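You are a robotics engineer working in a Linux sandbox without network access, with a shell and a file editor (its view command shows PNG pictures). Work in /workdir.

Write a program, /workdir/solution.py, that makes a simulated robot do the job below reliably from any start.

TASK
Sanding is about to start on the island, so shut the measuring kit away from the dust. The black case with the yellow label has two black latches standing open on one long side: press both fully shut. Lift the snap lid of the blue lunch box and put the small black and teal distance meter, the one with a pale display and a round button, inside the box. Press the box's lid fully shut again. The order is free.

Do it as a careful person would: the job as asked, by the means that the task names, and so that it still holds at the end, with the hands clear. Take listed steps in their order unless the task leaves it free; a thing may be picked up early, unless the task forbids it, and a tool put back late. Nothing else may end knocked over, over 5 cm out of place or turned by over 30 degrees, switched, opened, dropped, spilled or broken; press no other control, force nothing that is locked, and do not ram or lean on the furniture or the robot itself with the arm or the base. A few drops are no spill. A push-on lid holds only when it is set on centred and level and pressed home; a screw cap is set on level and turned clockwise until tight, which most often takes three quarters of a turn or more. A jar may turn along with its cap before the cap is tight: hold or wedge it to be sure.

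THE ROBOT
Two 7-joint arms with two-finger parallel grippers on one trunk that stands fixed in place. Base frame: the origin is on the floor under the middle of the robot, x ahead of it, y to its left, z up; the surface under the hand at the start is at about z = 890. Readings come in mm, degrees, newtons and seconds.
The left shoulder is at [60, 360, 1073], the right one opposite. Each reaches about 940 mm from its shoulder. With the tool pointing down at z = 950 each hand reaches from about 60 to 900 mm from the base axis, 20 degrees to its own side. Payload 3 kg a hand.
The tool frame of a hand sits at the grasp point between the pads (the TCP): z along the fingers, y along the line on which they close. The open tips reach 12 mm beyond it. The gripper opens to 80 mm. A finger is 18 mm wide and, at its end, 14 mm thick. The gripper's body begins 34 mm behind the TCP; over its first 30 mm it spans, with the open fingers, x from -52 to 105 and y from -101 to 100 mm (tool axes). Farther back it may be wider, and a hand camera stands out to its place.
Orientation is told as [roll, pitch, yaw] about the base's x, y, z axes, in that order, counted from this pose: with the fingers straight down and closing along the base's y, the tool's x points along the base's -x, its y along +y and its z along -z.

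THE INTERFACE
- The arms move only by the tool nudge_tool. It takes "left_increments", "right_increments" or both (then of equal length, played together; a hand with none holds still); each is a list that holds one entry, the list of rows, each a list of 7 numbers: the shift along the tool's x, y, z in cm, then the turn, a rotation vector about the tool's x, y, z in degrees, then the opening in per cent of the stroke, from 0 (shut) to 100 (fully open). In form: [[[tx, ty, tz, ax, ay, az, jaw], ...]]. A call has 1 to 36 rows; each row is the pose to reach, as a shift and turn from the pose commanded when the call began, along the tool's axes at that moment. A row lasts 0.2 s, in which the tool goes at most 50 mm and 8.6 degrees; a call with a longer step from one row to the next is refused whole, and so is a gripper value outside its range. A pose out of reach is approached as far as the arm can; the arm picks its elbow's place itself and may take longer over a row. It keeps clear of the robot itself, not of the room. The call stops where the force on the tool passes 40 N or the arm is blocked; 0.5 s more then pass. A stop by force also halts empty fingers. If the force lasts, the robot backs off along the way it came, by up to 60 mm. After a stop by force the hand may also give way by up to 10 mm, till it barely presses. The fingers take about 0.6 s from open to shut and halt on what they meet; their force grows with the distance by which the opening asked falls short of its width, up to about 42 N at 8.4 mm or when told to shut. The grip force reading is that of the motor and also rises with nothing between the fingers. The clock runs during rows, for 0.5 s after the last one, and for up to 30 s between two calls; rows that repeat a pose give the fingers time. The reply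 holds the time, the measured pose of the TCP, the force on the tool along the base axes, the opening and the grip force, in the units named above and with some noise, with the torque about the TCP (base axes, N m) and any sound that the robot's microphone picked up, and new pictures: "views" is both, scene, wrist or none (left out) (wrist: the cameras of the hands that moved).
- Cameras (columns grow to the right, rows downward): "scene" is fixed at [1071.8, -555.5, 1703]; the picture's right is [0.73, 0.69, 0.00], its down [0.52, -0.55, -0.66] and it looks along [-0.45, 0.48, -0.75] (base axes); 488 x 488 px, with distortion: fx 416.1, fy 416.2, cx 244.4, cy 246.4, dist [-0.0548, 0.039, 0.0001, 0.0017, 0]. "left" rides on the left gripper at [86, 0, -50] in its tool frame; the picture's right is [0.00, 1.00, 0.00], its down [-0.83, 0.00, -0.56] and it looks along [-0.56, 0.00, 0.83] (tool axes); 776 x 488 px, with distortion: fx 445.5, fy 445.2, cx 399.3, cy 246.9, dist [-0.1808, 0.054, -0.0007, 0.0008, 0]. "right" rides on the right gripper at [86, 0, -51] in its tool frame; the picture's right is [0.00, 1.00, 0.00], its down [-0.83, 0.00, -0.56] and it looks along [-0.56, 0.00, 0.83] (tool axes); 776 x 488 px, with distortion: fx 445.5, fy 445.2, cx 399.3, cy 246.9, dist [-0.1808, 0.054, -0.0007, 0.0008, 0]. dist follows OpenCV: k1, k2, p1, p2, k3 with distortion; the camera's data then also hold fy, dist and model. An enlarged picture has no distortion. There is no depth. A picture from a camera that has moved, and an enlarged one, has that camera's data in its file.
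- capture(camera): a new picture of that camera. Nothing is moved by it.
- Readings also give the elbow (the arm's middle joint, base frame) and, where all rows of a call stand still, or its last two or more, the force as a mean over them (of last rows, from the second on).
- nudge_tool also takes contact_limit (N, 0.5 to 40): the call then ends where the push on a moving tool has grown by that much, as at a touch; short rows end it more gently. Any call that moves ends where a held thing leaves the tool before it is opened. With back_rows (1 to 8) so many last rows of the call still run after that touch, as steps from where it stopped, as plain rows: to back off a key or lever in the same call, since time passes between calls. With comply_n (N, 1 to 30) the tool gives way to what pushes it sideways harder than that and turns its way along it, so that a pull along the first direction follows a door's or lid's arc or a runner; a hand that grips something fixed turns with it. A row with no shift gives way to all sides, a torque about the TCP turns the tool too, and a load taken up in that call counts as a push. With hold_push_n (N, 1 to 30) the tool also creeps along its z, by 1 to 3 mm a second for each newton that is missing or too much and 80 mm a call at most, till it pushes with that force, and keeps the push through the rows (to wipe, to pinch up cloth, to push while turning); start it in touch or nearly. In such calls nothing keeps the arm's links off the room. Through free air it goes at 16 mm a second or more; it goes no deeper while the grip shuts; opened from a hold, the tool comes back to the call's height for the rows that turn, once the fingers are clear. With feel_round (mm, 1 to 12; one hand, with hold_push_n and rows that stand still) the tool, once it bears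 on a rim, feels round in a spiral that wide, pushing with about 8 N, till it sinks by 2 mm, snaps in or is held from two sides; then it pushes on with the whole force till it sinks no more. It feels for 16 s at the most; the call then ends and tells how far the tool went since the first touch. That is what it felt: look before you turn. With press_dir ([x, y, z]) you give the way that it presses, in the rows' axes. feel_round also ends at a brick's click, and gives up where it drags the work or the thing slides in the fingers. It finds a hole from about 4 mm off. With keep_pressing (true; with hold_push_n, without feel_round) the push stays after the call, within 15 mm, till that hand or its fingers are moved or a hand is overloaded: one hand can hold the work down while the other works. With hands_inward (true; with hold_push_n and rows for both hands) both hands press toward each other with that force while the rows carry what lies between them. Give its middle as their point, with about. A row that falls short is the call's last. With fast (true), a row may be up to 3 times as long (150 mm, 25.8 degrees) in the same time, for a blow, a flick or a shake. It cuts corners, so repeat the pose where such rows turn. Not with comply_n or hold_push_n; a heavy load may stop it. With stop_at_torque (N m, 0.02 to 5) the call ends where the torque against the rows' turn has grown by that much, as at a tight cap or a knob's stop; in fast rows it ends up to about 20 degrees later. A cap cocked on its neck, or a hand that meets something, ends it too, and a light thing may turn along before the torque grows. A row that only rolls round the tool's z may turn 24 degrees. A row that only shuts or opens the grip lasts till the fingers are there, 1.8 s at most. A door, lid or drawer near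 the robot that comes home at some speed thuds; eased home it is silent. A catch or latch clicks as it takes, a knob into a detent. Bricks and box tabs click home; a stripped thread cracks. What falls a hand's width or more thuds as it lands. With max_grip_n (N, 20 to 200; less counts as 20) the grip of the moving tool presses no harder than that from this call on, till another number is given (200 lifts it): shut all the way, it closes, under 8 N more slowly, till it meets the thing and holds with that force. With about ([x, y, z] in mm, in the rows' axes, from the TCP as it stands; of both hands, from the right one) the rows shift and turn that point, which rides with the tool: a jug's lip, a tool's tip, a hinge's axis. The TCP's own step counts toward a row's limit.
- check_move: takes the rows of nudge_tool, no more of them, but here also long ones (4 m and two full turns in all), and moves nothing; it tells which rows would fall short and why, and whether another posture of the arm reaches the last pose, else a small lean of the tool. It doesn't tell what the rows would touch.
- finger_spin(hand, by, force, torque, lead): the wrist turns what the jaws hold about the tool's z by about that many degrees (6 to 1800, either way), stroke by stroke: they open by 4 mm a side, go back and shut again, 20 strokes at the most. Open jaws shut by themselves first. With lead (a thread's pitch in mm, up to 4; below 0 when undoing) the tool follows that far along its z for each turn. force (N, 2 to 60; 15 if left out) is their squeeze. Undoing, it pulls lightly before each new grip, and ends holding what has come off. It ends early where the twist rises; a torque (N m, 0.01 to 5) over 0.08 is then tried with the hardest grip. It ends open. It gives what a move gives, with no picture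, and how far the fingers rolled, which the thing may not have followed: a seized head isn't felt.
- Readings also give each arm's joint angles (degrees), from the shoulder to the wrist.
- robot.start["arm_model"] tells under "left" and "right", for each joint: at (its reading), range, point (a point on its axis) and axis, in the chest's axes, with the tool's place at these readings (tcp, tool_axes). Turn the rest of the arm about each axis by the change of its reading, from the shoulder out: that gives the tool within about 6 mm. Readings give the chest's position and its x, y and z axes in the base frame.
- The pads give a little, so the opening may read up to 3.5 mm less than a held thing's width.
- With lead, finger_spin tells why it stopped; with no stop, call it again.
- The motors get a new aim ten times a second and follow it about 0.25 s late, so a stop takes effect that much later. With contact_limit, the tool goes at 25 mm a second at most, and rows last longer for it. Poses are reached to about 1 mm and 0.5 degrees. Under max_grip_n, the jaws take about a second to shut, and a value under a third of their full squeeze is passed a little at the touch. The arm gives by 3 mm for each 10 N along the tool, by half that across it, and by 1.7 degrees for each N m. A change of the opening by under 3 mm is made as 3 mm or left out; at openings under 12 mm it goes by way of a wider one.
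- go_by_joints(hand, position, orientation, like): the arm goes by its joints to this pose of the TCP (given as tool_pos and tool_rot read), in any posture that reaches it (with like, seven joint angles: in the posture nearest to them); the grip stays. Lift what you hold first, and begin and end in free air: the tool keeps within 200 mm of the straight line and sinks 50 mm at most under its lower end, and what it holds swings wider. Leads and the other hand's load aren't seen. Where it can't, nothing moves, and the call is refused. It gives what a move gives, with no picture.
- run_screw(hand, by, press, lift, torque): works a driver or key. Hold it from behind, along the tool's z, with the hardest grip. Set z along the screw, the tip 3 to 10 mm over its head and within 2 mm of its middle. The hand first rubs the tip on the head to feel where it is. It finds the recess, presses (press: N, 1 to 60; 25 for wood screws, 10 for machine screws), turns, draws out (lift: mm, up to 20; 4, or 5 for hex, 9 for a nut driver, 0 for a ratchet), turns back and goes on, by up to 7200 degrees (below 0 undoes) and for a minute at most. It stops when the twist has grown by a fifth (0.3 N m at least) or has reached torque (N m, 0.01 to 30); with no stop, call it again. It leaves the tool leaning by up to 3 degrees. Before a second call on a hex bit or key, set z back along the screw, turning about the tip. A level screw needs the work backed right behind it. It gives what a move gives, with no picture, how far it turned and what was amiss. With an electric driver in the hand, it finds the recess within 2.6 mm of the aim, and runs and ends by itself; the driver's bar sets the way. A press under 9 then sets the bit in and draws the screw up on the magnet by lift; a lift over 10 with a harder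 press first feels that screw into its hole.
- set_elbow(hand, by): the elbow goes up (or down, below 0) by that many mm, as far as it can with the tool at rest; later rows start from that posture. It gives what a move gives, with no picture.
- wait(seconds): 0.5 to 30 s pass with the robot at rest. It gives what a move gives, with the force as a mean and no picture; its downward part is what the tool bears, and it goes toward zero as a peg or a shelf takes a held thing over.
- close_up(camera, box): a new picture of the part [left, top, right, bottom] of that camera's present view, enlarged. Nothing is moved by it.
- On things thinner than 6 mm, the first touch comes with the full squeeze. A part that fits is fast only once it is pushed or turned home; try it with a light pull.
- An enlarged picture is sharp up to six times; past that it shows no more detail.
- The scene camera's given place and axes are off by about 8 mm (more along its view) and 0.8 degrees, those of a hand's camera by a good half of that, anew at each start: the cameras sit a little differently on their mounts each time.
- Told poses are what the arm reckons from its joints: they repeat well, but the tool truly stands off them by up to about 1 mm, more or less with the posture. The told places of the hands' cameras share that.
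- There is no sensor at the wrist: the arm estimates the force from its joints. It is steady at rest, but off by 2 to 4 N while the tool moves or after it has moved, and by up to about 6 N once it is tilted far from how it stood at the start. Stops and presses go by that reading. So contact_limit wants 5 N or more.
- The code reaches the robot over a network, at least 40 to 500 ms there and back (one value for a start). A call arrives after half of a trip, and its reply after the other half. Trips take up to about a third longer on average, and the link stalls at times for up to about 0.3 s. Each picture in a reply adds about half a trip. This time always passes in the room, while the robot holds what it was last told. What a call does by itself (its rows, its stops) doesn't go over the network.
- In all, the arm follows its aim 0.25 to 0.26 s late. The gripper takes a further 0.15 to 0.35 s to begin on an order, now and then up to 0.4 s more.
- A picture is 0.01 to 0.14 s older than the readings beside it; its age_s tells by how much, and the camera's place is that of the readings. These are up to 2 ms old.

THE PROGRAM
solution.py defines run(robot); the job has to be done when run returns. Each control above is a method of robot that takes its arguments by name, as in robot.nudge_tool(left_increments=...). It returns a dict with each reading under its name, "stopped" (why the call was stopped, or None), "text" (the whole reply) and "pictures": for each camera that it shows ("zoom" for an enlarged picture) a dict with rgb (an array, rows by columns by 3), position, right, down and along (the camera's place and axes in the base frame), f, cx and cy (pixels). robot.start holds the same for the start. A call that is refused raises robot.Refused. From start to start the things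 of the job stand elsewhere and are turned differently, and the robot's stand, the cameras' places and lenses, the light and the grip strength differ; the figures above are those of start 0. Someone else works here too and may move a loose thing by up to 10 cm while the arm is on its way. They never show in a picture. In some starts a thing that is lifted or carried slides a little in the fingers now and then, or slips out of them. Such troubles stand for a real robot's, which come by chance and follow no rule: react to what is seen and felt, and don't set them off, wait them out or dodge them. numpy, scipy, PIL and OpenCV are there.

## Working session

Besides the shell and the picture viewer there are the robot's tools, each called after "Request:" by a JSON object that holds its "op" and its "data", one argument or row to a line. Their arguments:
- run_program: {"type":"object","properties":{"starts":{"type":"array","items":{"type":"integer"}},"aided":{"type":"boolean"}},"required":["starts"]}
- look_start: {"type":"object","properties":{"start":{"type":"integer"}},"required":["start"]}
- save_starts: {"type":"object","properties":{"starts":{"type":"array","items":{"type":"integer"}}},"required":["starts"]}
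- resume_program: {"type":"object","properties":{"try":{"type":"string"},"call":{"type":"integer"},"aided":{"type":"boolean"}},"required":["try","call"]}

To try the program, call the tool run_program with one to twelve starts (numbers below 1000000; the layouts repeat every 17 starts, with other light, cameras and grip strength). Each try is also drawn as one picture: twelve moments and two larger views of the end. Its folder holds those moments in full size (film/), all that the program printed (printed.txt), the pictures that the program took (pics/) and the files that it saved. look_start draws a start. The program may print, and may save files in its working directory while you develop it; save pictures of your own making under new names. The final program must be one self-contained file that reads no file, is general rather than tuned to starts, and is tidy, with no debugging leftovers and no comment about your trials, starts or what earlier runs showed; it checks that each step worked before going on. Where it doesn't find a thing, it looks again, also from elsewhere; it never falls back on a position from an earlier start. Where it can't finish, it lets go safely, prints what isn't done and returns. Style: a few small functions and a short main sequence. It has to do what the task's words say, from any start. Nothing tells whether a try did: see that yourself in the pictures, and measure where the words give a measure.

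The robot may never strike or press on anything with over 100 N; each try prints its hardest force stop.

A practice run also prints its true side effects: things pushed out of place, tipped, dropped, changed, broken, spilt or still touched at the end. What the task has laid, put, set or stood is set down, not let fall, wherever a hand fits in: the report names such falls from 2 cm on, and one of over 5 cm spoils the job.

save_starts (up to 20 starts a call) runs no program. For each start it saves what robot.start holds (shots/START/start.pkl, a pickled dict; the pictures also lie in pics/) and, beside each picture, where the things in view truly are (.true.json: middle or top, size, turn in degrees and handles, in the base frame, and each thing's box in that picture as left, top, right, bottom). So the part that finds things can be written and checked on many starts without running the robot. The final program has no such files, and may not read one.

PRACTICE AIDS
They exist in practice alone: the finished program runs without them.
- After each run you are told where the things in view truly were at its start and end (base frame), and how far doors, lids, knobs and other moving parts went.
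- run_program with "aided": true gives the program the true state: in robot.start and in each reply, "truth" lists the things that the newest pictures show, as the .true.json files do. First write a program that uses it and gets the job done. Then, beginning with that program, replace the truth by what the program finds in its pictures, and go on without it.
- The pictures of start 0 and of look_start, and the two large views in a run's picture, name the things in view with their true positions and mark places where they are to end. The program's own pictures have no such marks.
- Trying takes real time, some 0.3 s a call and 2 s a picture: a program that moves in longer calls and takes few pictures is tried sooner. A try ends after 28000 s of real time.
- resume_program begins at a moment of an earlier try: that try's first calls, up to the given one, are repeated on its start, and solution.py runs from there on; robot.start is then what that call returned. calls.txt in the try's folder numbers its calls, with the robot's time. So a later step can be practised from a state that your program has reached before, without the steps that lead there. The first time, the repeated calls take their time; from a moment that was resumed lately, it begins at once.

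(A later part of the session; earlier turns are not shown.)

View /workdir/dev/scenes_a.png

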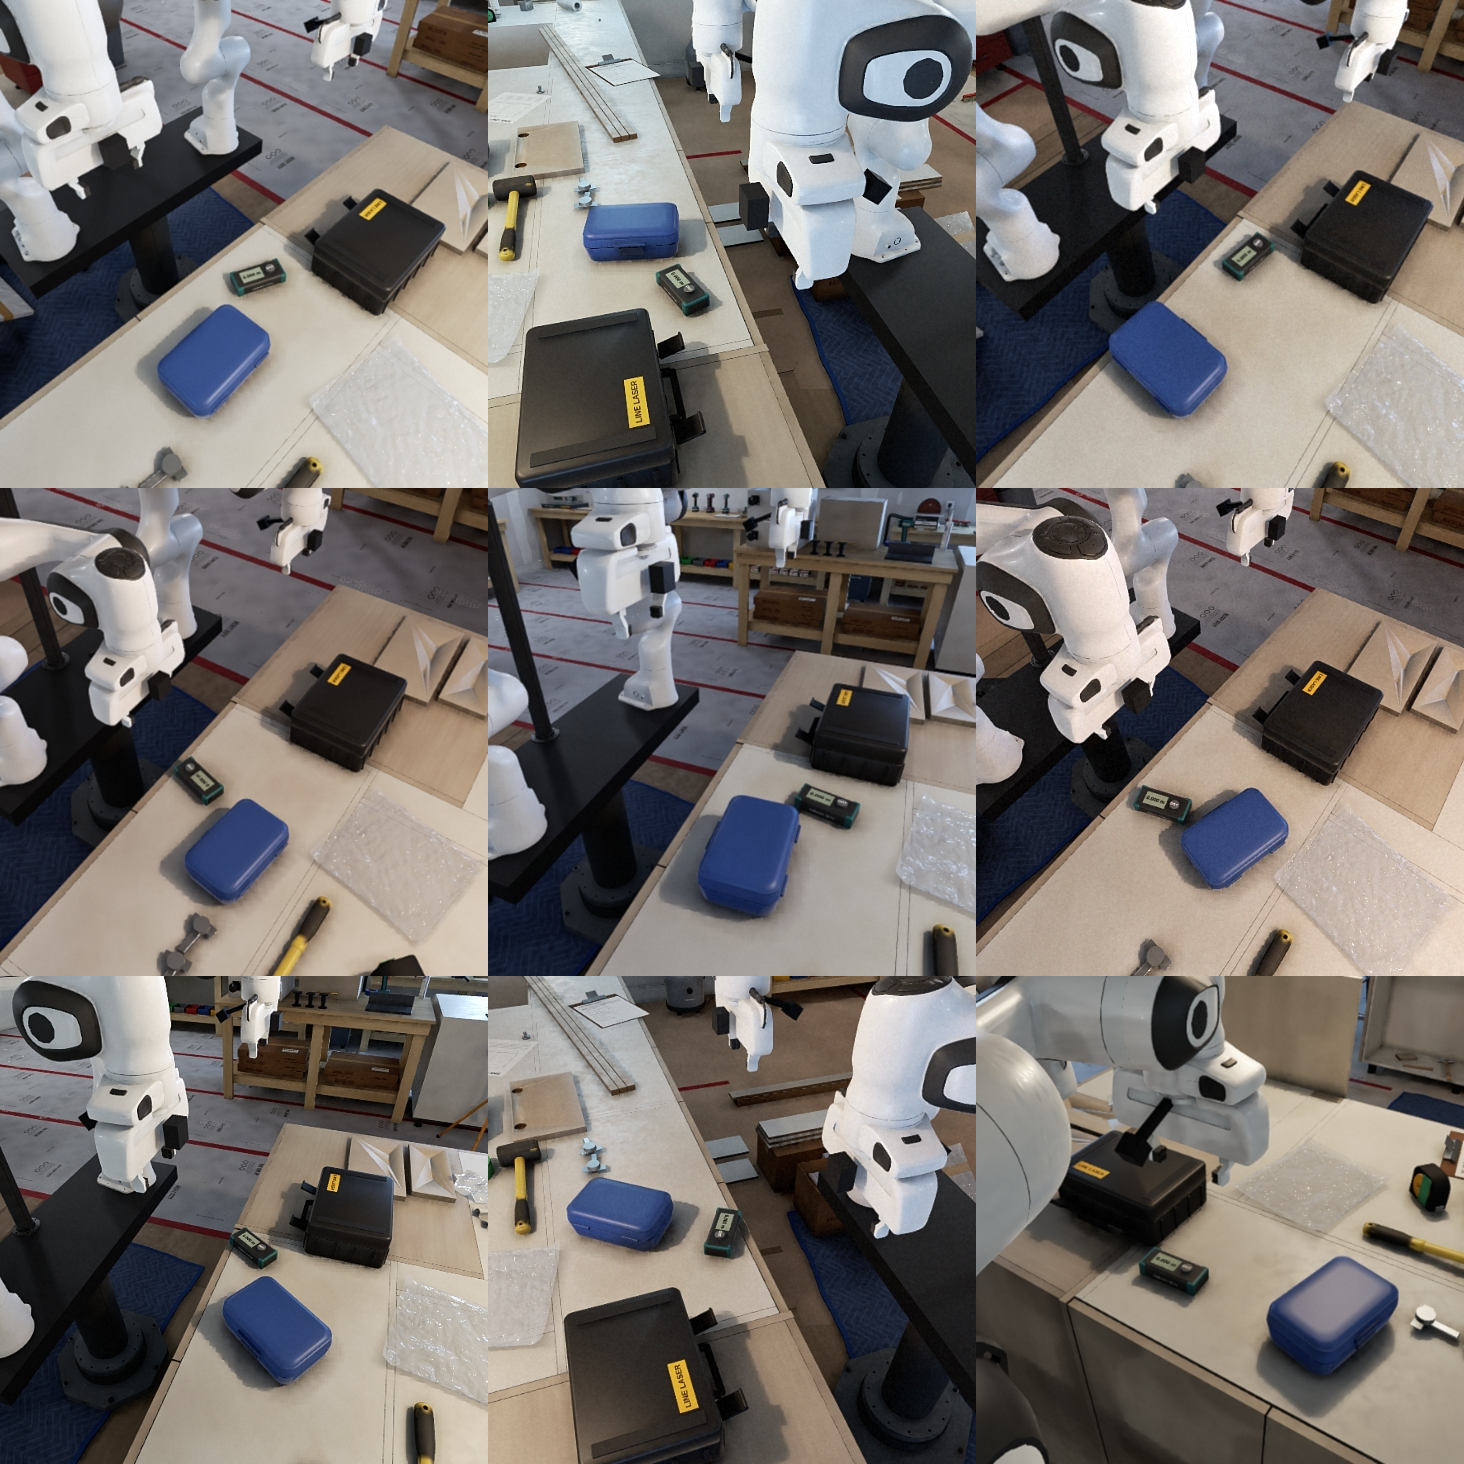

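View /workdir/dev/scenes_b.png

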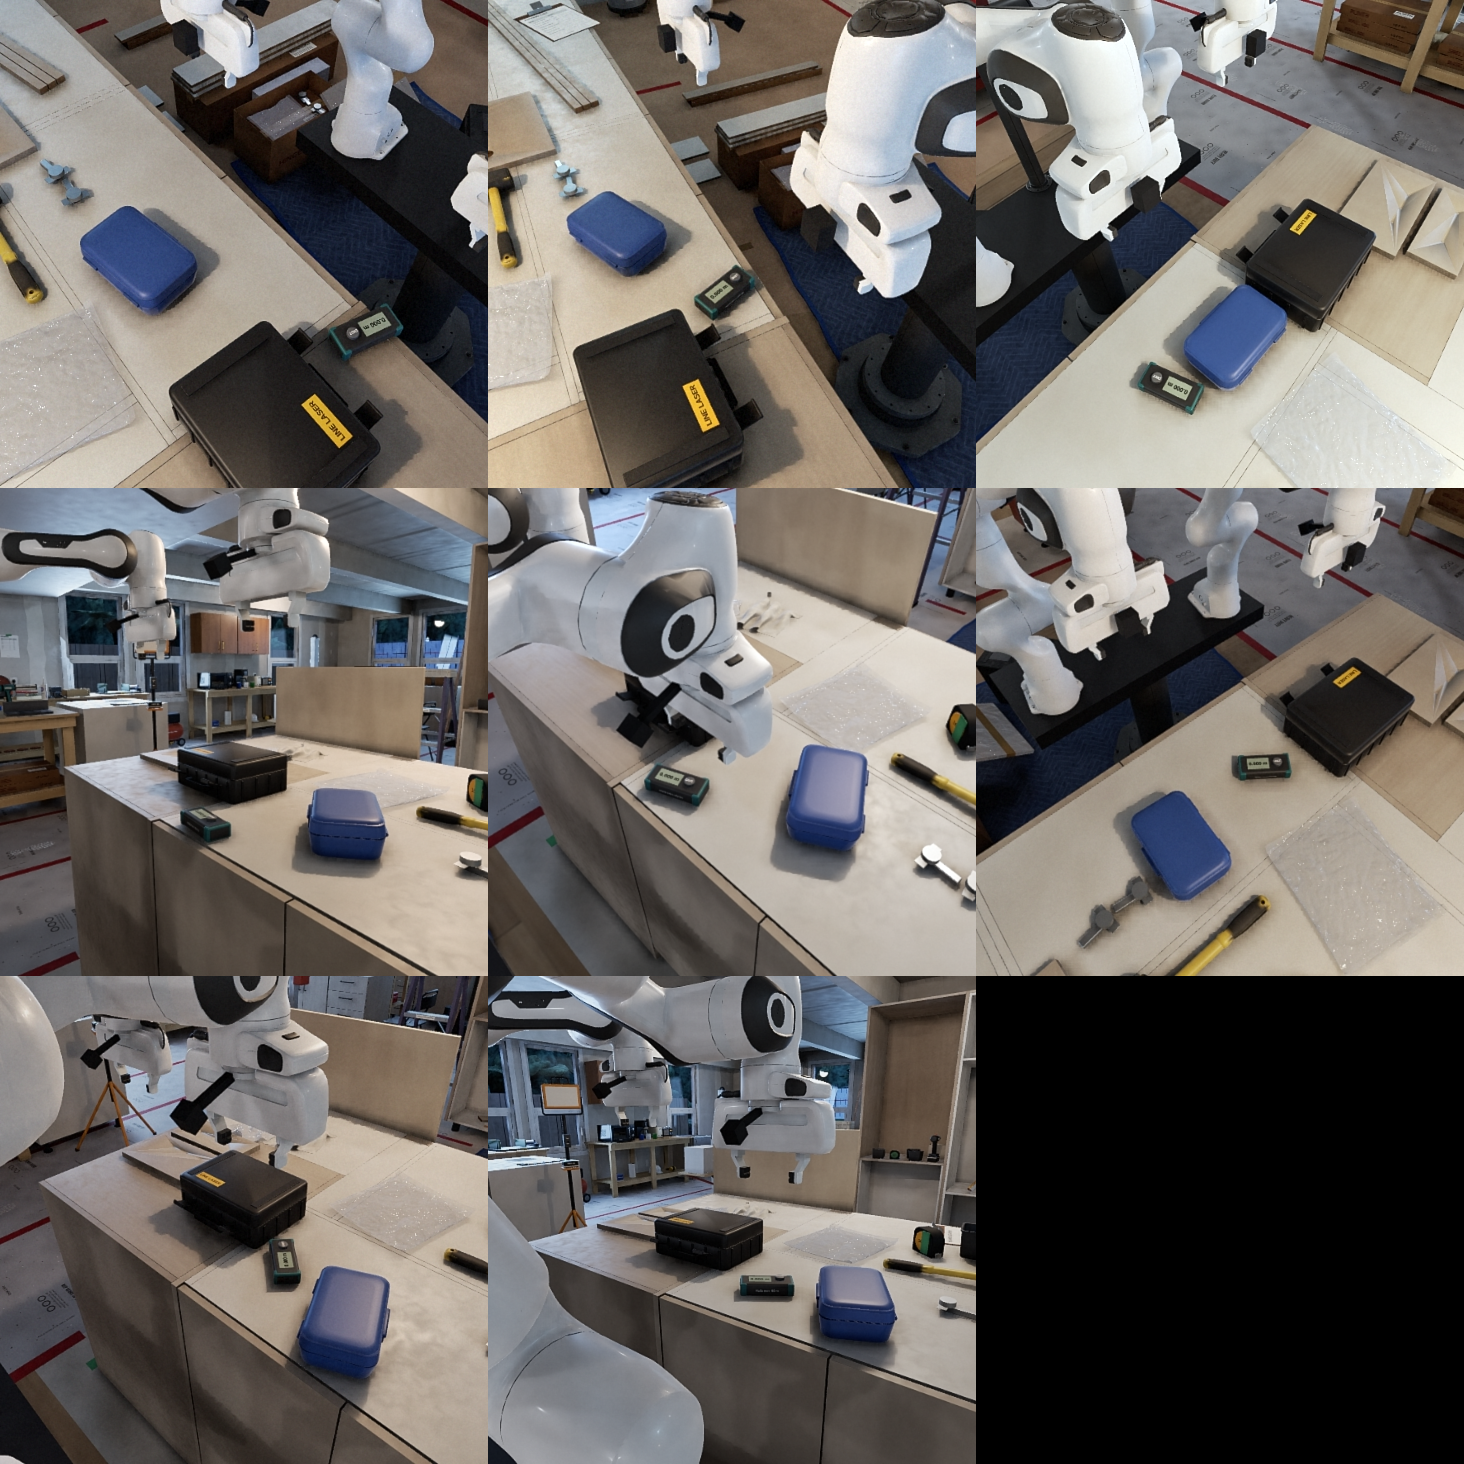

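```bash
cd /workdir; cat > dev/lib0.py <<'E'
import numpy as np, cv2, pickle
from scipy.spatial.transform import Rotation as Rot, Slerp
R0=np.diag([-1.,1.,-1.])
def unit(v):
    v=np.asarray(v,float); return v/np.linalg.norm(v)
def rpy(r,p,y): return Rot.from_euler('xyz',[r,p,y],degrees=True).as_matrix()@R0
def to_rpy(R): return Rot.from_matrix(R@R0).as_euler('xyz',degrees=True)
def frame(z,x):
    z=unit(z); x=np.asarray(x,float); x=unit(x-z*(x@z)); return np.column_stack([x,np.cross(z,x),z])
class Bot:
    def __init__(s,robot):
        s.r=robot; s.last=robot.start; s.jaw={h:min(100,robot.start[h+'_gripper_width']/.8) for h in('left','right')}; s.n=0
    def pos(s,h): return np.array(s.last[h+'_tool_pos'],float)
    def rot(s,h): return rpy(*s.last[h+'_tool_rot'])
    def force(s,h): return np.array(s.last[h+'_wrist_force'],float)
    def rows(s,h,way,step=40,turn=7.5):
        p0,Ra=s.pos(h),s.rot(h); p,R=p0,Ra; rows=[]
        for q,Q,j in way:
            q=p if q is None else np.asarray(q,float); Q=R if Q is None else Q
            if j is not None: s.jaw[h]=j
            rv=Rot.from_matrix(R.T@Q).as_rotvec()
            n=int(max(1,np.ceil(np.linalg.norm(q-p)/step),np.ceil(np.degrees(np.linalg.norm(rv))/turn)))
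            for k in range(1,n+1):
                pk=p+(q-p)*k/n; Rk=R@Rot.from_rotvec(rv*k/n).as_matrix()
                rows.append([*(Ra.T@(pk-p0)/10),*Rot.from_matrix(Ra.T@Rk).as_rotvec(degrees=True),s.jaw[h]])
            p,R=q,Q
        return [[float(v) for v in r] for r in rows]
    def path(s,h,way,step=40,turn=7.5,**kw):
        rows=s.rows(h,way,step,turn)
        assert len(rows)<=36,len(rows)
        s.last=s.r.nudge_tool(**{h+'_increments':[rows]},**kw); s.log(h); return s.last
    def log(s,h):
        L=s.last; s.n+=1
        extra=[l for l in L['text'].split('\n') if not l.startswith(('left_','right_','clock','chest'))]
        print(s.n,'t',L['clock'],h,L[h+'_tool_pos'],L[h+'_tool_rot'],'F',L[h+'_wrist_force'],'w',L[h+'_gripper_width'],L[h+'_finger_force'],'stop',L['stopped'],extra)
    def go(s,h,p=None,R=None,j=None,**kw): return s.path(h,[(p,R,j)],**kw)
    def look(s,h,eye,at,side=None):
        al=unit(np.asarray(at,float)-eye)
        right=unit(np.cross([0,0,1],al)) if side is None else unit(side)
        right=unit(right-al*(right@al))
        down=np.cross(al,right)
        C=np.column_stack([right,down,al]); Ct=np.array([[0,1,0],[-.828,0,-.561],[-.561,0,.828]]).T
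        R=C@np.linalg.inv(Ct); R=Rot.from_matrix(R).as_matrix()
        return np.asarray(eye,float)-R@[86,0,-50],R
def things(r): 
    t=r['truth']; t=t['things'] if isinstance(t,dict) else t
    return {x['name']:x for x in t}
E
cat > dev/e1.py <<'E'
def run(robot):
    b=Bot(robot)
    print(robot.start['truth'])
    T=things(robot.start)
    lid=T['lunch box lid']; hd=np.array(lid['handles'][0]); pv=np.array(lid['pivot'])
    # front view
    for eye,at in (([560,-330,1040],hd),([520,-330,990],hd),([620,-330,1150],hd+[30,0,0])):
        p,R=b.look('right',np.array(eye,float),at)
        print(p,to_rpy(R))
        b.go('right',p,R,100,views='wrist')
        robot.close_up(camera='right',box=[250,150,550,340])
    b.go('right',[700,-330,1200],rpy(0,0,0))
    p,R=b.look('right',np.array([700,-580,1020.]),[700,-430,935]); b.go('right',p+[0,0,150],R); b.go('right',p,R,views='wrist')
    robot.close_up(camera='right',box=[250,150,550,340])
    b.go('right',p+[0,0,150],R)
    p,R=b.look('right',np.array([850,-580,1020.]),[850,-430,935]); b.go('right',p+[0,0,150],R); b.go('right',p,R,views='wrist')
    robot.close_up(camera='right',box=[250,150,550,340])
    b.go('right',p+[0,0,200],R)
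    p,R=b.look('left',np.array([540,140,1080.]),[740,140,935]); b.go('left',p,R,views='wrist')
    p,R=b.look('left',np.array([690,420,1040.]),[720,220,935]); b.go('left',p+[0,0,200],R); b.go('left',p,R,views='wrist')
    robot.close_up(camera='left',box=[250,150,550,340])
E
cat dev/lib0.py dev/e1.py > solution.py
```

```text
(no output)
```

Request:
{"op": "run_program", "data": {
  "starts": [0],
  "aided": true
}}

```text
start 0: the program ran to its end; ended at 30 s after 19 calls; force stops 0; side effects: none; picture: runs/002_start0/film.png
truly, at the start (base frame, mm): laser case left latch middle [723.0, 221.0, 942.0], turned to 70.0 degrees (shut 0.0, open 70.0); laser case right latch middle [723.0, 59.0, 942.0], turned to 70.0 degrees (shut 0.0, open 70.0); lunch box lid middle [770.0, -325.0, 957.0], turned to -0.0 degrees (shut 0.0, open 105.0); distance meter middle [685.0, -104.0, 906.0], turned 66.0 degrees; lunch box middle [773.0, -325.0, 911.0], turned -88.0 degrees; laser case lid middle [850.0, 140.0, 986.0], turned to -0.0 degrees (shut 0.0, open 105.0); laser case middle [836.0, 140.0, 922.0], turned -90.0 degrees
truly, at the end (base frame, mm): laser case left latch middle [723.0, 221.0, 942.0], turned to 70.0 degrees (shut 0.0, open 70.0); laser case right latch middle [723.0, 59.0, 942.0], turned to 70.0 degrees (shut 0.0, open 70.0); lunch box lid middle [770.0, -325.0, 957.0], turned to -0.0 degrees (shut 0.0, open 105.0); distance meter middle [685.0, -104.0, 906.0], turned 66.0 degrees; lunch box middle [773.0, -325.0, 911.0], turned -88.0 degrees; cup hinge middle [853.0, -532.0, 902.0], turned 174.0 degrees; laser case lid middle [850.0, 140.0, 986.0], turned to -0.0 degrees (shut 0.0, open 105.0); laser case middle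 [836.0, 140.0, 922.0], turned -90.0 degrees; cup hinge middle [858.0, -617.0, 902.0], turned -173.0 degrees; gable blank middle [910.0, 480.0, 899.0], turned -88.0 degrees; rubber mallet middle [1035.0, -485.0, 919.0], turned -90.0 degrees; distance meter measure button middle [697.0, -77.0, 926.0], slid to -0.0 (shut 0.0, open 4.0); drawer front blank middle [1085.0, 500.0, 899.0], turned -89.0 degrees
truly, parts that move: laser case left latch turns from 0 (shut) to 70 (open) degrees: 70 at the start, 70 to 70 on the way, 70 at the end; laser case right latch turns from 0 (shut) to 70 (open) degrees: 70 at the start, 70 to 70 on the way, 70 at the end; lunch box lid turns from 0 (shut) to 105 (open) degrees: -0 at the start, -0 to -0 on the way, -0 at the end; laser case lid turns from 0 (shut) to 105 (open) degrees: -0 at the start, -0 to -0 on the way, -0 at the end; distance meter measure button slides from 0 (shut) to 4 (open) mm: -0 at the start, -0 to -0 on the way, -0 at the end
33076771e-01]
2 t 6.4 right [618.1, -329.0, 1007.5] [-0.1, -40.8, 0.6] F [-0.3, 0.8, 1.7] w 80.0 0.1 stop None ["right joints allow a turn about the tool's z of: [180.0, -140.0]"]
[ 700.02676953 -328.55807622 1090.92685031] [-1.15295107e-14  6.25557015e+00  1.03224469e+00]
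3 t 8.9 right [700.4, -328.7, 1089.7] [-0.1, 6.7, 1.1] F [-1.4, 1.4, 0.5] w 80.0 0.1 stop None ["right joints allow a turn about the tool's z of: [150.0, -200.0]"]
4 t 10.7 right [699.4, -328.7, 1200.5] [0.2, 0.0, 0.2] F [-1.0, 0.7, 0.3] w 80.0 0.0 stop None ["right joints allow a turn about the tool's z of: [140.0, -200.0]"]
5 t 14.0 right [699.9, -481.3, 1163.9] [-0.2, -26.4, 90.2] F [0.0, 0.9, 0.7] w 80.0 0.1 stop None ["right joints allow a turn about the tool's z of: [240.0, -90.0]"]
6 t 15.6 right [700.1, -482.0, 1013.3] [-0.1, -26.4, 89.9] F [0.7, 0.6, -0.1] w 80.0 0.0 stop None ["right joints allow a turn about the tool's z of: [250.0, -80.0]"]
7 t 17.6 right [699.8, -479.7, 1163.3] [-0.1, -26.3, 89.9] F [-0.8, 2.4, -1.4] w 80.0 0.1 stop None ["right joints allow a turn about the tool's z of: [240.0, -90.0]"]
8 t 19.2 right [776.5, -480.4, 1162.0] [0.3, -25.9, 89.6] F [-1.3, -0.3, -0.2] w 80.0 0.1 stop None ['right hand out of reach, approached as far as the arm can: row 3 (row 3: the arm is stretched; short by 37.0 mm and 0.0 degrees)', "right joints allow a turn about the tool's z of: [220.0, -100.0]"]
9 t 20.9 right [794.4, -479.7, 1122.5] [0.0, -25.9, 89.7] F [0.2, 1.2, -1.5] w 80.0 0.0 stop None ['right hand out of reach, approached as far as the arm can: row 2 (row 2: the arm is stretched; short by 22.0 mm and 0.0 degrees)', "right joints allow a turn about the tool's z of: [220.0, -110.0]"]
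10 t 22.4 right [794.1, -479.7, 1124.8] [0.0, -25.9, 89.2] F [0.9, 1.1, -0.9] w 80.0 0.0 stop None ['right hand out of reach, approached as far as the arm can: row 1 (row 1: the arm is stretched; short by 33.0 mm and 0.0 degrees)', "right joints allow a turn about the tool's z of: [220.0, -100.0]"]
11 t 24.4 left [638.2, 139.5, 1061.8] [-0.1, -19.7, 0.3] F [-0.7, 0.2, 0.1] w 80.0 0.0 stop None ["left joints allow a turn about the tool's z of: [240.0, -80.0]"]
12 t 27.4 left [704.6, 321.5, 1237.8] [0.0, -28.3, -82.0] F [-0.7, 0.9, -0.1] w 80.0 0.0 stop None ["left joints allow a turn about the tool's z of: [120.0, -210.0]"]
13 t 29.2 left [706.7, 321.5, 1037.7] [0.1, -28.4, -81.4] F [-2.5, 0.0, 0.6] w 80.0 0.0 stop None ["left joints allow a turn about the tool's z of: [110.0, -220.0]"]
```

```bash
cd /workdir; ls runs/002_start0 runs/002_start0/pics runs/002_start0/film; cat runs/002_start0/calls.txt; head -c 3000 runs/002_start0/printed.txt
```

```text
runs/002_start0:
calls.txt
film
film.png
pics
printed.txt
solution.py

runs/002_start0/film:
00_0s.png
01_6s.png
02_6s.png
03_14s.png
04_14s.png
05_19s.png
06_19s.png
07_24s.png
08_24s.png
09_30s.png
10_30s.png
11_30s.png

runs/002_start0/pics:
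000_left.json
000_left.png
000_right.json
000_right.png
000_scene.json
000_scene.png
001_right.json
001_right.png
002_zoom.json
002_zoom.png
003_right.json
003_right.png
005_zoom.json
005_zoom.png
006_right.json
006_right.png
007_zoom.json
007_zoom.png
011_right.json
011_right.png
012_zoom.json
012_zoom.png
016_right.json
016_right.png
017_zoom.json
017_zoom.png
019_left.json
019_left.png
022_left.json
022_left.png
023_zoom.json
023_zoom.png
1 2.2 s nudge_tool
2 2.5 s close_up
3 6.4 s nudge_tool
4 6.6 s close_up
5 8.9 s nudge_tool
6 9.2 s close_up
7 10.7 s nudge_tool
8 14.0 s nudge_tool
9 15.6 s nudge_tool
10 15.8 s close_up
11 17.6 s nudge_tool
12 19.2 s nudge_tool
13 20.9 s nudge_tool
14 21.1 s close_up
15 22.4 s nudge_tool
16 24.4 s nudge_tool
17 27.4 s nudge_tool
18 29.2 s nudge_tool
19 29.5 s close_up
[{'name': 'laser case left latch', 'centre': [723.0, 221.0, 942.0], 'handles': [[705.0, 221.0, 948.0]], 'moves': 'turns', 'axis': [0.0, -1.0, 0.0], 'pivot': [742.0, 221.0, 935.0], 'now': 70.0, 'shut_open': [0.0, 70.0]}, {'name': 'laser case right latch', 'centre': [723.0, 59.0, 942.0], 'handles': [[705.0, 59.0, 948.0]], 'moves': 'turns', 'axis': [0.0, -1.0, 0.0], 'pivot': [742.0, 59.0, 935.0], 'now': 70.0, 'shut_open': [0.0, 70.0]}, {'name': 'lunch box lid', 'centre': [770.0, -325.0, 957.0], 'handles': [[701.0, -328.0, 940.0]], 'moves': 'turns', 'axis': [-0.04, 1.0, 0.0], 'pivot': [844.0, -322.0, 934.0], 'now': -0.0, 'shut_open': [0.0, 105.0]}, {'name': 'distance meter', 'centre': [685.0, -104.0, 906.0], 'size': [125.0, 55.0, 32.0], 'yaw': 66.0, 'tilt': 0, 'foot_top_z': [890.0, 922.0]}, {'name': 'lunch box', 'centre': [773.0, -325.0, 911.0], 'size': [210.0, 138.0, 43.0], 'yaw': -88.0, 'tilt': 0, 'foot_top_z': [890.0, 933.0]}, {'name': 'laser case lid', 'centre': [850.0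, 140.0, 986.0], 'handles': [[750.0, 140.0, 975.0]], 'moves': 'turns', 'axis': [0.0, 1.0, 0.0], 'pivot': [953.0, 140.0, 955.0], 'now': -0.0, 'shut_open': [0.0, 105.0]}, {'name': 'laser case', 'centre': [836.0, 140.0, 922.0], 'size': [270.0, 228.0, 65.0], 'yaw': -90.0, 'tilt': 0, 'foot_top_z': [890.0, 955.0]}]
[ 658.0655615  -328.60899913 1023.35035241] [-1.10325491e-14 -2.05386337e+01  8.12651594e-01]
1 t 2.2 right [657.5, -328.9, 1023.9] [0.1, -20.4, 0.7] F [0.5, 0.8, 1.1] w 80.0 0.0 stop None ["right joints allow a turn about the tool's z of: [110.0, -210.0]"]
[ 617.88014975 -328.91845138 1007.7286925 ] [-9.93923338e-17 -4.04393882e+01  6.33076771e-01]
2 t 6.4 right [618.1, -329.0, 1007.5] [-0.1, -40.8, 0.6] F [-0.3, 0.8, 1.7] w 80.0 0.1 stop None ["right joints allow a turn about the tool's z of: [180.0, -140.0]"]
[ 700.02676953 -328.55807622 1090.92685031] [-1.15295107e-14  6.25557015e+00  1.03224469e+00]
3 t 8.9 right [700.4, -328.7, 1089.7] [-0.1, 6.7, 1.1] F [-1.4, 1.4, 0.5] w 80.0 0.1 stop None ["right joints allow a turn about the tool's z of: [150.0, -200.0]"]
4 t 10.7 right [699.4, -328.7, 1200.5] [0.2, 0.0, 0.2] F [-1.0, 0.7, 0.3] w 80.0 0.0 stop None ["right joints allow a turn about the tool's z of: [140.0, -200.0]"]
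5 t 14.0 right [699.9, -481.3, 1163.9] [-0.2, -26.4, 90.2] F [0.0, 0.9, 0.7] w 80.0 0.1 stop None ["right joints allow a turn about the tool's z of: [240.0, -90.0]"]
6 t 15.6 right [700.1, -482.0, 1013.3] [-0.1, -26.4, 89.9] F [0.7, 0.6, -0.1] w 80.0 0.0 stop None ["right joints allow a turn about the tool's z of: [250.0, -80.0]"]
7 t 17.6 right [699.8, -479.7, 1163.3] [-0.1, -26.3, 89.9] F [-0.8, 2.4, -1.4] w 80.0 0.1 stop None ["right joints allow a turn about the tool's z of: [240.0, -90.0]"]
8 t 19.2 right [776.5, -480.4, 1162.0] [0.3, -25.9, 89.6] F [-1.3, -0.3, -0.2] w 80.0 0.1 stop None ['right hand out of reach, approached as far as the arm can: row 3 (row 3: the arm is stretched; short by 37.0 mm and 0.0 degrees)', "right joints allow a turn about
```

View /workdir/runs/002_start0/film.png

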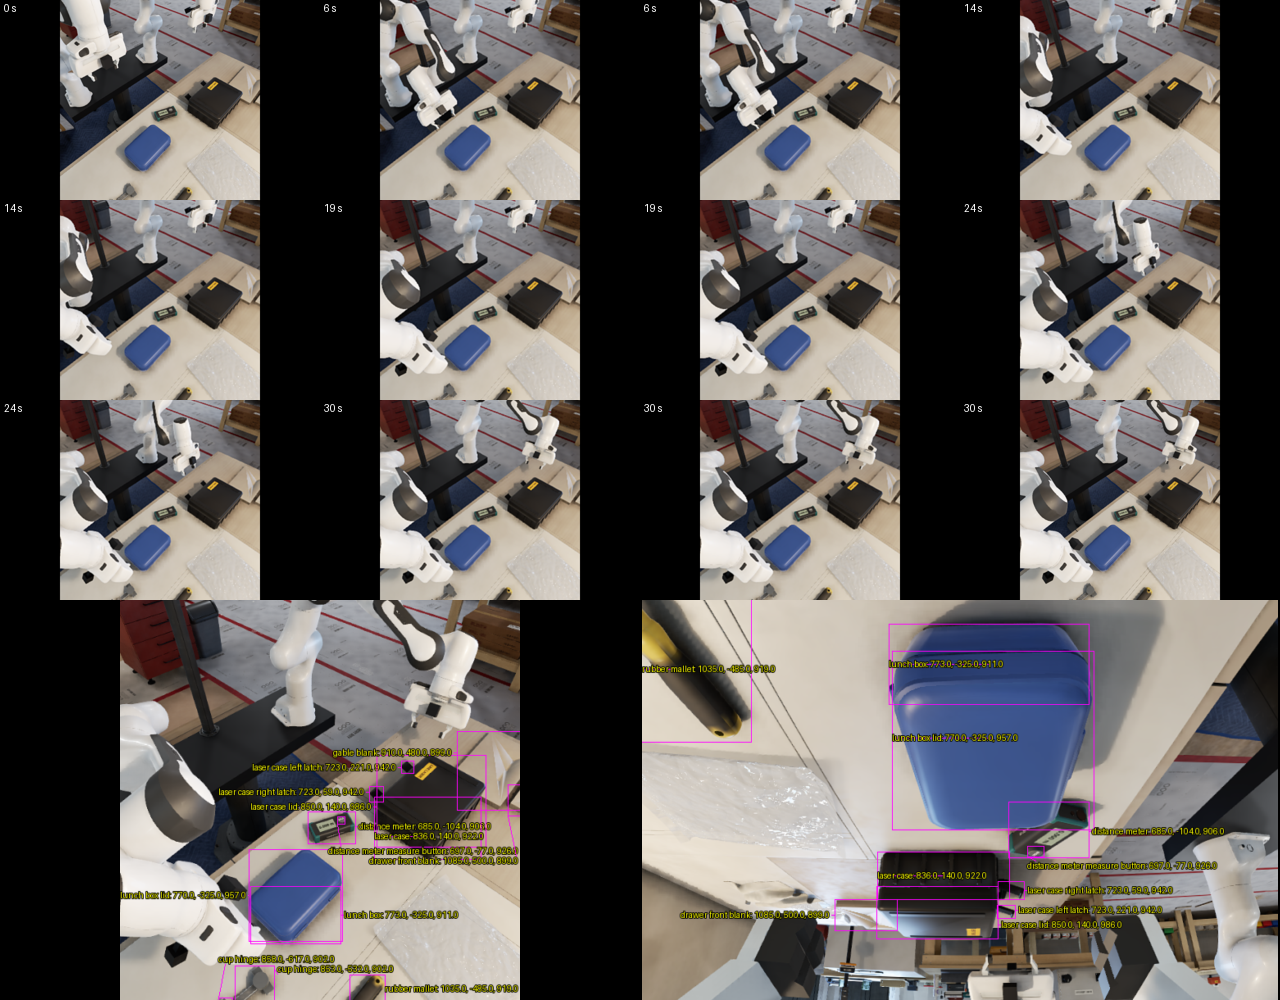

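```bash
cd /workdir; cat > dev/mont.py <<'E'
import sys
from PIL import Image, ImageDraw
# usage: mont.py out cols width [-r] files...
out,cols,w=sys.argv[1],int(sys.argv[2]),int(sys.argv[3]); fs=sys.argv[4:]
rot=False; gam=1
while fs[0].startswith('-'):
    if fs[0]=='-r': rot=True
    if fs[0]=='-g': gam=.6
    fs=fs[1:]
ims=[Image.open(f).convert('RGB') for f in fs]
ims=[i.resize((w,int(i.height*w/i.width)),Image.LANCZOS) for i in ims]
if gam!=1: ims=[i.point(lambda v:255*(v/255)**gam) for i in ims]
if rot: ims=[i.rotate(180) for i in ims]
h=max(i.height for i in ims); rows=-(-len(ims)//cols)
W=Image.new('RGB',(w*cols,h*rows))
for k,(i,f) in enumerate(zip(ims,fs)):
    ImageDraw.Draw(i).text((3,3),'/'.join(f.split('/')[-3:]).replace('pics/',''),fill=(255,0,0))
    W.paste(i,(w*(k%cols),h*(k//cols)))
W.save(out)
E
P=runs/002_start0/pics; python3 dev/mont.py dev/m.png 2 776 -r -g $P/001_right.png $P/002_zoom.png $P/003_right.png $P/005_zoom.png $P/011_right.png $P/012_zoom.png;  python3 dev/mont.py dev/m2.png 2 776 -r -g $P/019_left.png $P/022_left.png $P/023_zoom.png $P/007_zoom.png
```

```text
(no output)
```

View /workdir/dev/m.png

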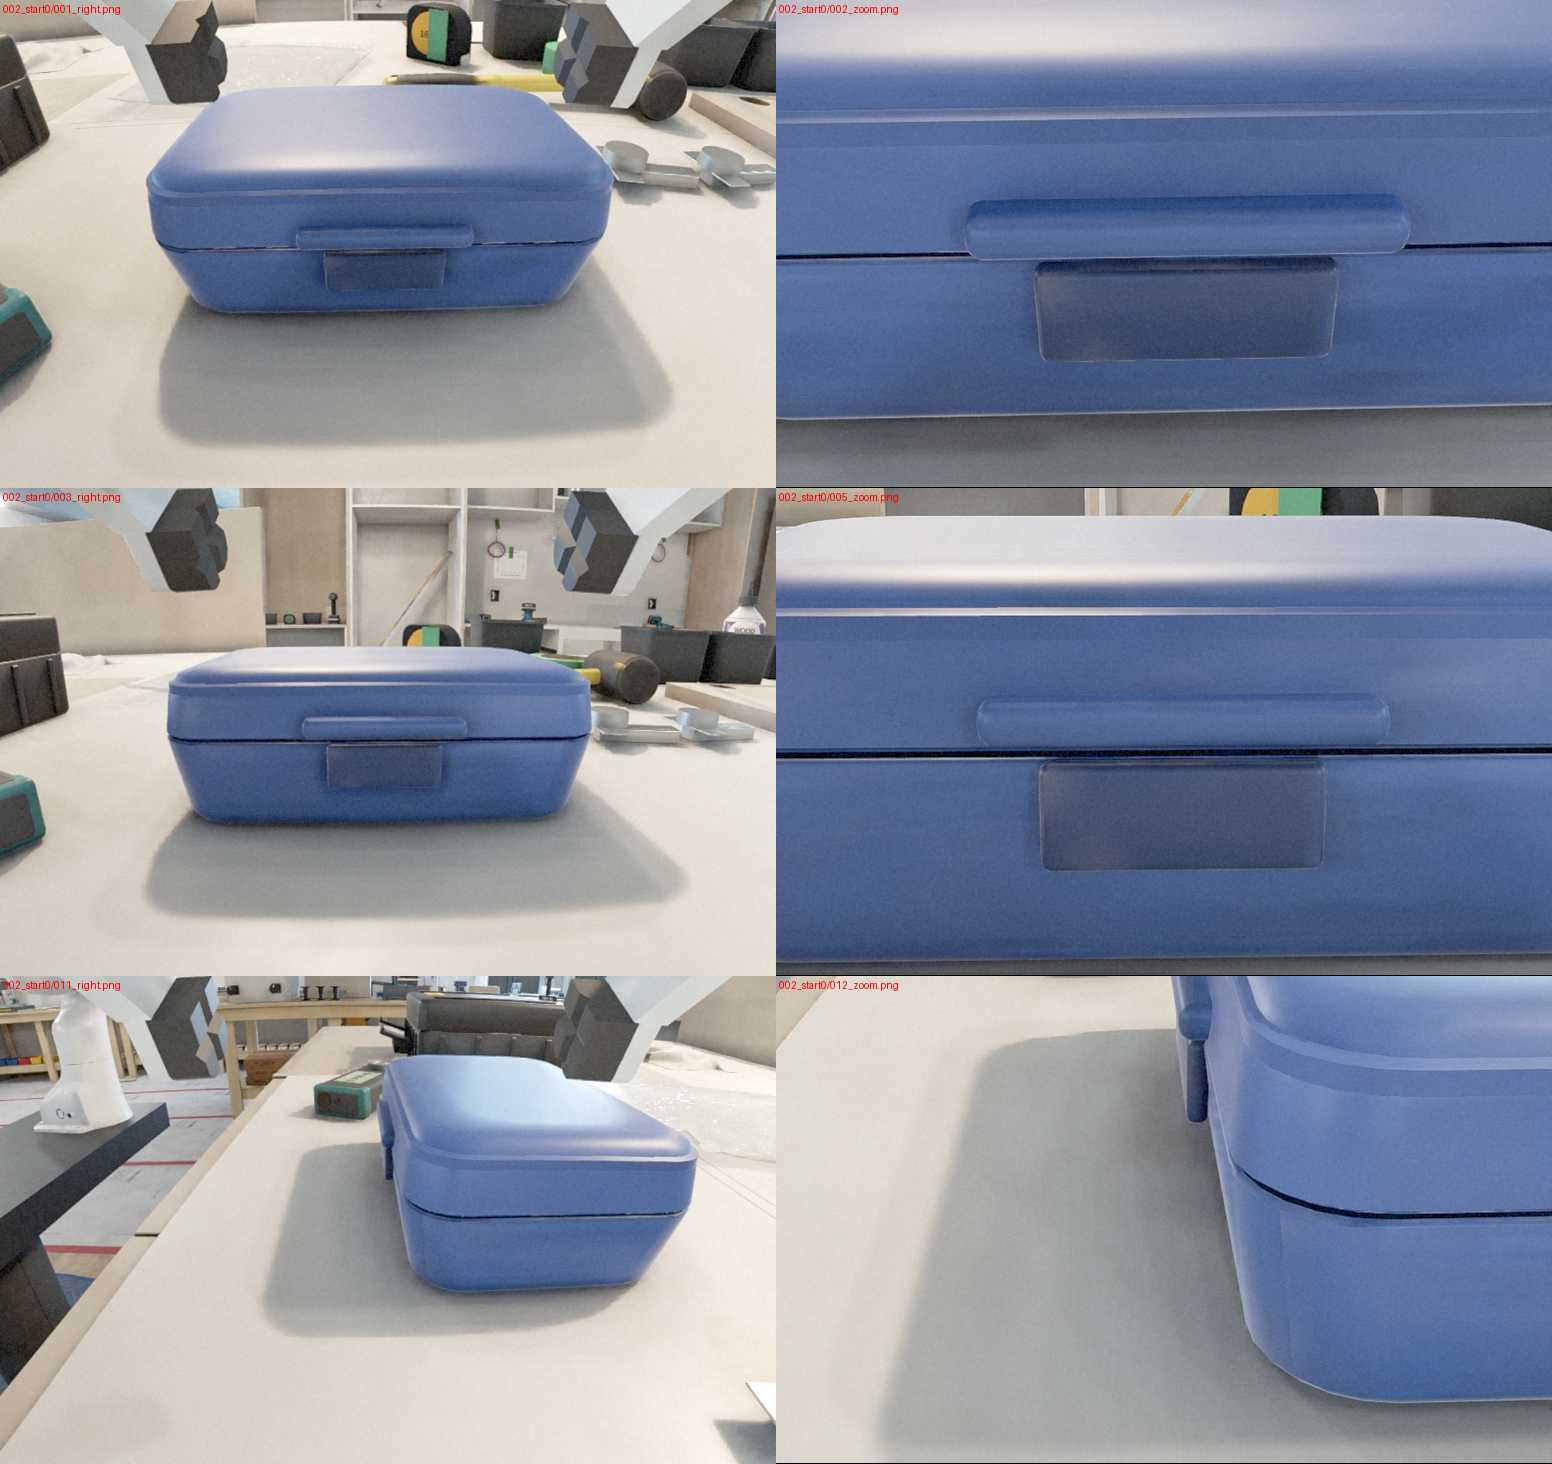

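View /workdir/dev/m2.png

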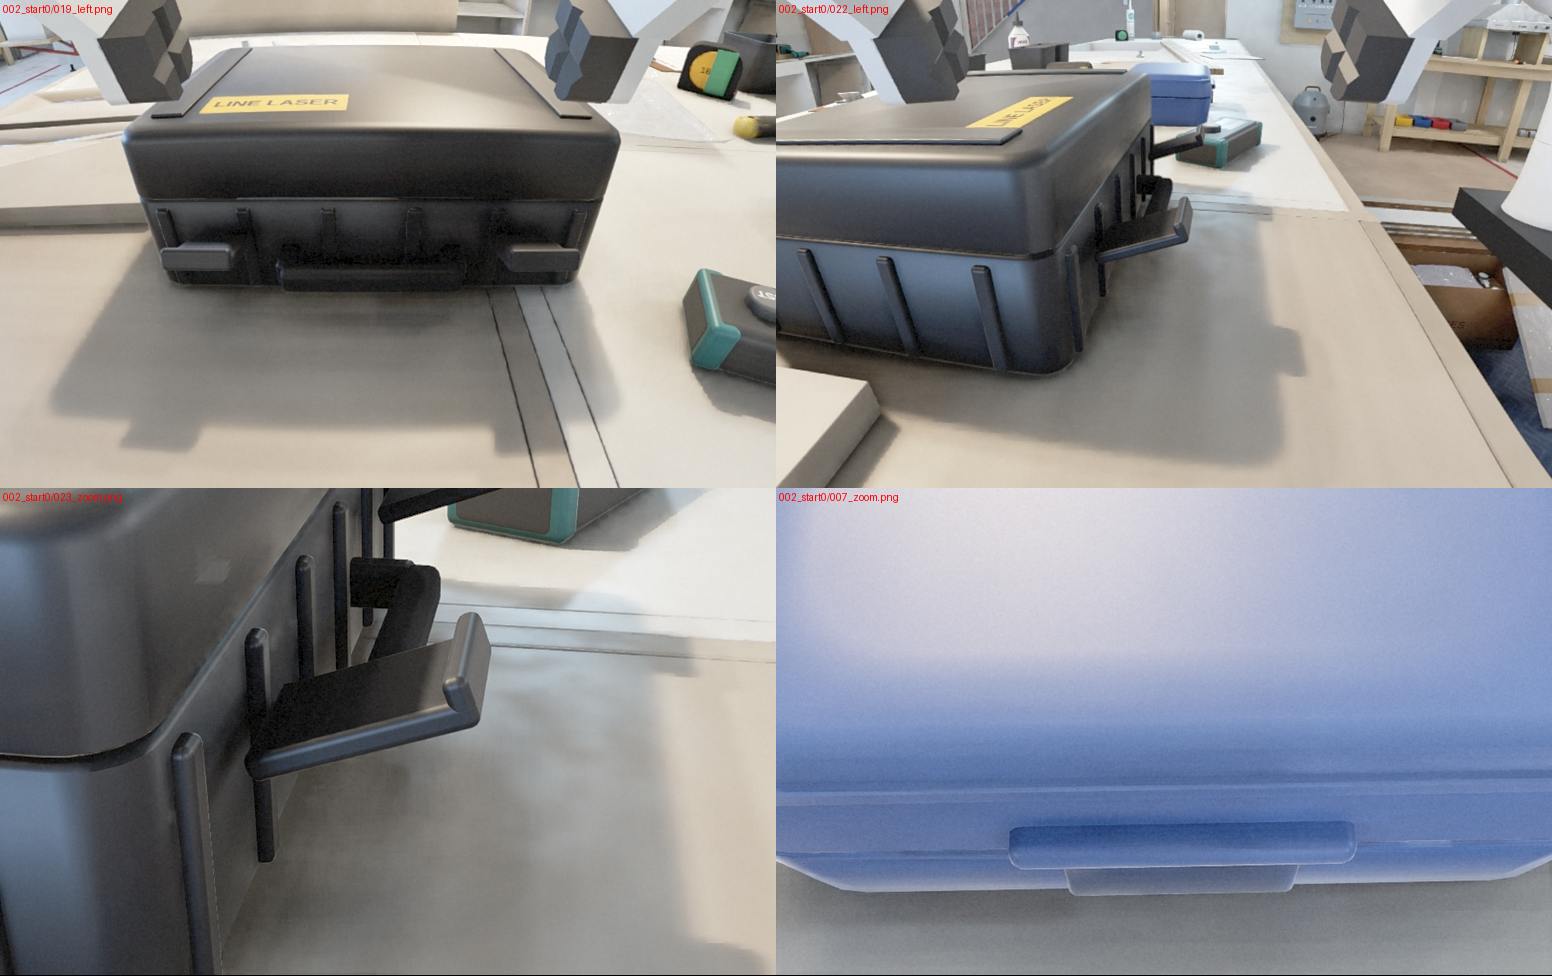

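```bash
cd /workdir; cat > dev/cam.py <<'E'
import json,numpy as np,cv2
from PIL import Image
def load(path):
    c=json.load(open(path+'.json')); c={k:(np.array(v,float) if isinstance(v,list) else v) for k,v in c.items()}
    c['rgb']=np.array(Image.open(path+'.png').convert('RGB')); return c
def K(c): return np.array([[c['f'],0,c['cx']],[0,c.get('fy',c['f']),c['cy']],[0,0,1.]])
def D(c): return np.array(c.get('dist',np.zeros(5)),float)
def A(c): return np.array([c['right'],c['down'],c['along']])
def rays(c,uv):
    n=cv2.undistortPointsIter(np.array(uv,float).reshape(-1,1,2),K(c),D(c),None,None,(3,50,1e-9)).reshape(-1,2)
    d=np.c_[n,np.ones(len(n))]@A(c); return d/np.linalg.norm(d,axis=1,keepdims=True)
def proj(c,P):
    q=(np.array(P,float).reshape(-1,3)-c['position'])@A(c).T
    return cv2.projectPoints(q,np.zeros(3),np.zeros(3),K(c),D(c))[0].reshape(-1,2)
def onplane(c,uv,p0,n):
    d=rays(c,uv); n=np.array(n,float); t=((np.array(p0)-c['position'])@n)/(d@n); return c['position']+d*t[:,None]
def tri(obs):
    M=np.zeros((3,3)); b=np.zeros(3)
    for c,uv in obs:
        d=rays(c,[uv])[0]; Q=np.eye(3)-np.outer(d,d); M+=Q; b+=Q@c['position']
    return np.linalg.solve(M,b)
E
cat > /tmp/a.py <<'E'
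import sys; sys.path.insert(0,'/workdir/dev')
from cam import *
np.set_printoptions(precision=1,suppress=True)
P='/workdir/runs/002_start0/pics/'
c1,c2,c3,c4=[load(P+n) for n in('002_zoom','005_zoom','007_zoom','012_zoom')]
print(c1['rgb'].shape,{k:v for k,v in c1.items() if k!='rgb'})
def f(c,x,y):
    h,w=c['rgb'].shape[:2]; s=w/776; return (w-1-x*s,h-1-y*s)
yaw=np.radians(-87.7); u=np.array([np.cos(yaw),np.sin(yaw),0]); v=np.array([-u[1],u[0],0]); o=np.array([773,-325,890])
def L(p): return np.array([(p-o)@u,(p-o)@v,(p-o)[2]])
print('plate BL',L(tri([(c1,f(c1,1043-776,360)),(c2,f(c2,1043-776,869-488)),(c3,f(c3,1072-776,894-488))])))
print('plate BR',L(tri([(c1,f(c1,1332-776,355)),(c2,f(c2,1323-776,866-488)),(c3,f(c3,1296-776,890-488))])))
for nm,x,y in(('lipL',977,722),('lipR',1389,718),('liptop',1183,694),('lipbot',1183,745),('platetop',1183,760),('platebot',1183,868),('seam',900,758),('shoulder',1183,612)):
  print(nm,[L(onplane(c2,[f(c2,x-776,y-488)],o-v*d,v)[0]) for d in (69,72,75)])
for nm,x,y in(('lip out',1178,1010),('lip low',1188,1037),('plate out',1186,1080),('plate in',1206,1080),('plate bot',1196,1121)):
  print(nm,[L(onplane(c4,[f(c4,x-776,y-976)],o+u*d,u)[0]) for d in (25,37)])
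c5=load(P+'011_right'); c6=load(P+'003_right');c7=load(P+'001_right')
print('top',[L(onplane(c6,[f(c6,380,647-488)],o+v*d,v)[0]) for d in (30,40,50,60)])
print('top',[L(onplane(c7,[f(c7,380,86)],o+v*d,v)[0]) for d in (30,40,50,60)])
print('foot',L(onplane(c7,[f(c7,380,310)],o,[0,0,1])[0]),L(onplane(c5,[f(c5,530,1290-976)],o,[0,0,1])[0]))
c8=load(P+'023_zoom')
for nm,x,y in(('hinge',250,762),('tip out',478,720),('hook',450,682),('under',400,742),('lidwall',130,600)):
  print(nm,[onplane(c8,[f(c8,x,y-488)],[0,d,0],[0,1,0])[0] for d in (239,241)])
E
python3 /tmp/a.py
```

```text
(487, 776, 3) {'position': array([ 559.8, -330.5, 1040.6]), 'right': array([-0.,  1.,  0.]), 'down': array([0.6, 0. , 0.8]), 'along': array([ 0.8,  0. , -0.6]), 'f': 1108.8, 'cx': 386.5, 'cy': 248.3, 'age_s': 0.025}
plate BL [-20.1 -70.5  23.9]
plate BR [ 29.5 -70.5  23.9]
lipL [array([-31. , -69. ,  50.4]), array([-30.5, -72. ,  51.2]), array([-30.1, -75. ,  52. ])]
lipR [array([ 39.7, -69. ,  50.7]), array([ 38.9, -72. ,  51.5]), array([ 38.2, -75. ,  52.3])]
liptop [array([  4.1, -69. ,  55.2]), array([  4. , -72. ,  55.9]), array([  3.8, -75. ,  56.6])]
lipbot [array([  4.2, -69. ,  46.1]), array([  4., -72.,  47.]), array([  3.9, -75. ,  47.9])]
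platetop [array([  4.2, -69. ,  43.4]), array([  4.1, -72. ,  44.3]), array([  3.9, -75. ,  45.3])]
platebot [array([  4.3, -69. ,  23.4]), array([  4.2, -72. ,  24.6]), array([  4. , -75. ,  25.9])]
seam [array([-44.4, -69. ,  44.1]), array([-43.7, -72. ,  45. ]), array([-43.1, -75. ,  45.9])]
shoulder [array([  4. , -69. ,  69.2]), array([  3.9, -72. ,  69.7]), array([  3.7, -75. ,  70.2])]
lip out [array([ 25. , -70.2,  51.1]), array([ 37. , -70.9,  55.2])]
lip low [array([ 25. , -68. ,  44.9]), array([ 37. , -68.8,  49.4])]
plate out [array([ 25. , -68.3,  34.9]), array([ 37. , -69.1,  39.9])]
plate in [array([ 25. , -63.9,  34.8]), array([ 37. , -64.9,  39.8])]
plate bot [array([ 25. , -65.9,  24.9]), array([ 37. , -66.8,  30.4])]
top [array([ 6.4, 30. , 76.3]), array([ 6.8, 40. , 75.5]), array([ 7.2, 50. , 74.7]), array([ 7.6, 60. , 73.9])]
top [array([ 5.7, 30. , 81.3]), array([ 6.1, 40. , 78.4]), array([ 6.4, 50. , 75.5]), array([ 6.8, 60. , 72.7])]
foot [  2.9 -59.5   0. ] [96.6 -3.5  0. ]
hinge [array([746.3, 239. , 935.8]), array([745.7, 241. , 936.9])]
tip out [array([702.5, 239. , 948.4]), array([702.4, 241. , 949.4])]
hook [array([707.9, 239. , 955.7]), array([707.7, 241. , 956.6])]
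under [array([716.9, 239. , 942.6]), array([716.6, 241. , 943.7])]
lidwall [array([767., 239., 968.]), array([766.2, 241. , 968.8])]
```

```bash
cd /workdir; sed -i "s/if not l.startswith(('left_','right_','clock','chest'))\]/if not l.startswith(('left_','right_','clock','chest')) and 'allow a turn' not in l]/" dev/lib0.py
cat >> dev/lib0.py <<'E'
def boxframe(T):
    lid=T['lunch box lid']; hd=np.array(lid['handles'][0]); pv=np.array(lid['pivot'])
    v=pv-hd; v[2]=0; v=unit(v); u=np.cross(v,[0,0,1]); o=pv-v*71; o[2]=890
    return o,u,v
def show(r,names=('lunch box','lunch box lid')):
    if 'truth' not in r: return
    T=things(r)
    for n in names:
        if n in T: print('      ',n,{k:v for k,v in T[n].items() if k in('centre','yaw','tilt','now','pivot')})
Z=np.array([0,0,1.])
E
cat > dev/e2.py <<'E'
def run(robot):
    b=Bot(robot); h='right'
    T=things(robot.start); o,u,v=boxframe(T)
    R=frame(-Z,-v)
    g=o-v*80+Z*52
    b.go(h,g+Z*80-v*10,R,100)
    b.go(h,g-v*10,R,step=15,views='wrist')
    b.go(h,g+v*5,R,step=1,contact_limit=5,views='both'); show(b.last)
    b.go(h,None,None,0,views='both'); show(b.last)
    p=b.pos(h); pv=o+v*71+Z*44
    for a in (1,2,3,5,8,12):
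        Q=Rot.from_rotvec(-u*np.radians(a)).as_matrix()
        b.go(h,pv+Q@(p-pv),Q@R,step=2,views='both'); show(b.last)
E
cat dev/lib0.py dev/e2.py > solution.py
```

```text
(no output)
```

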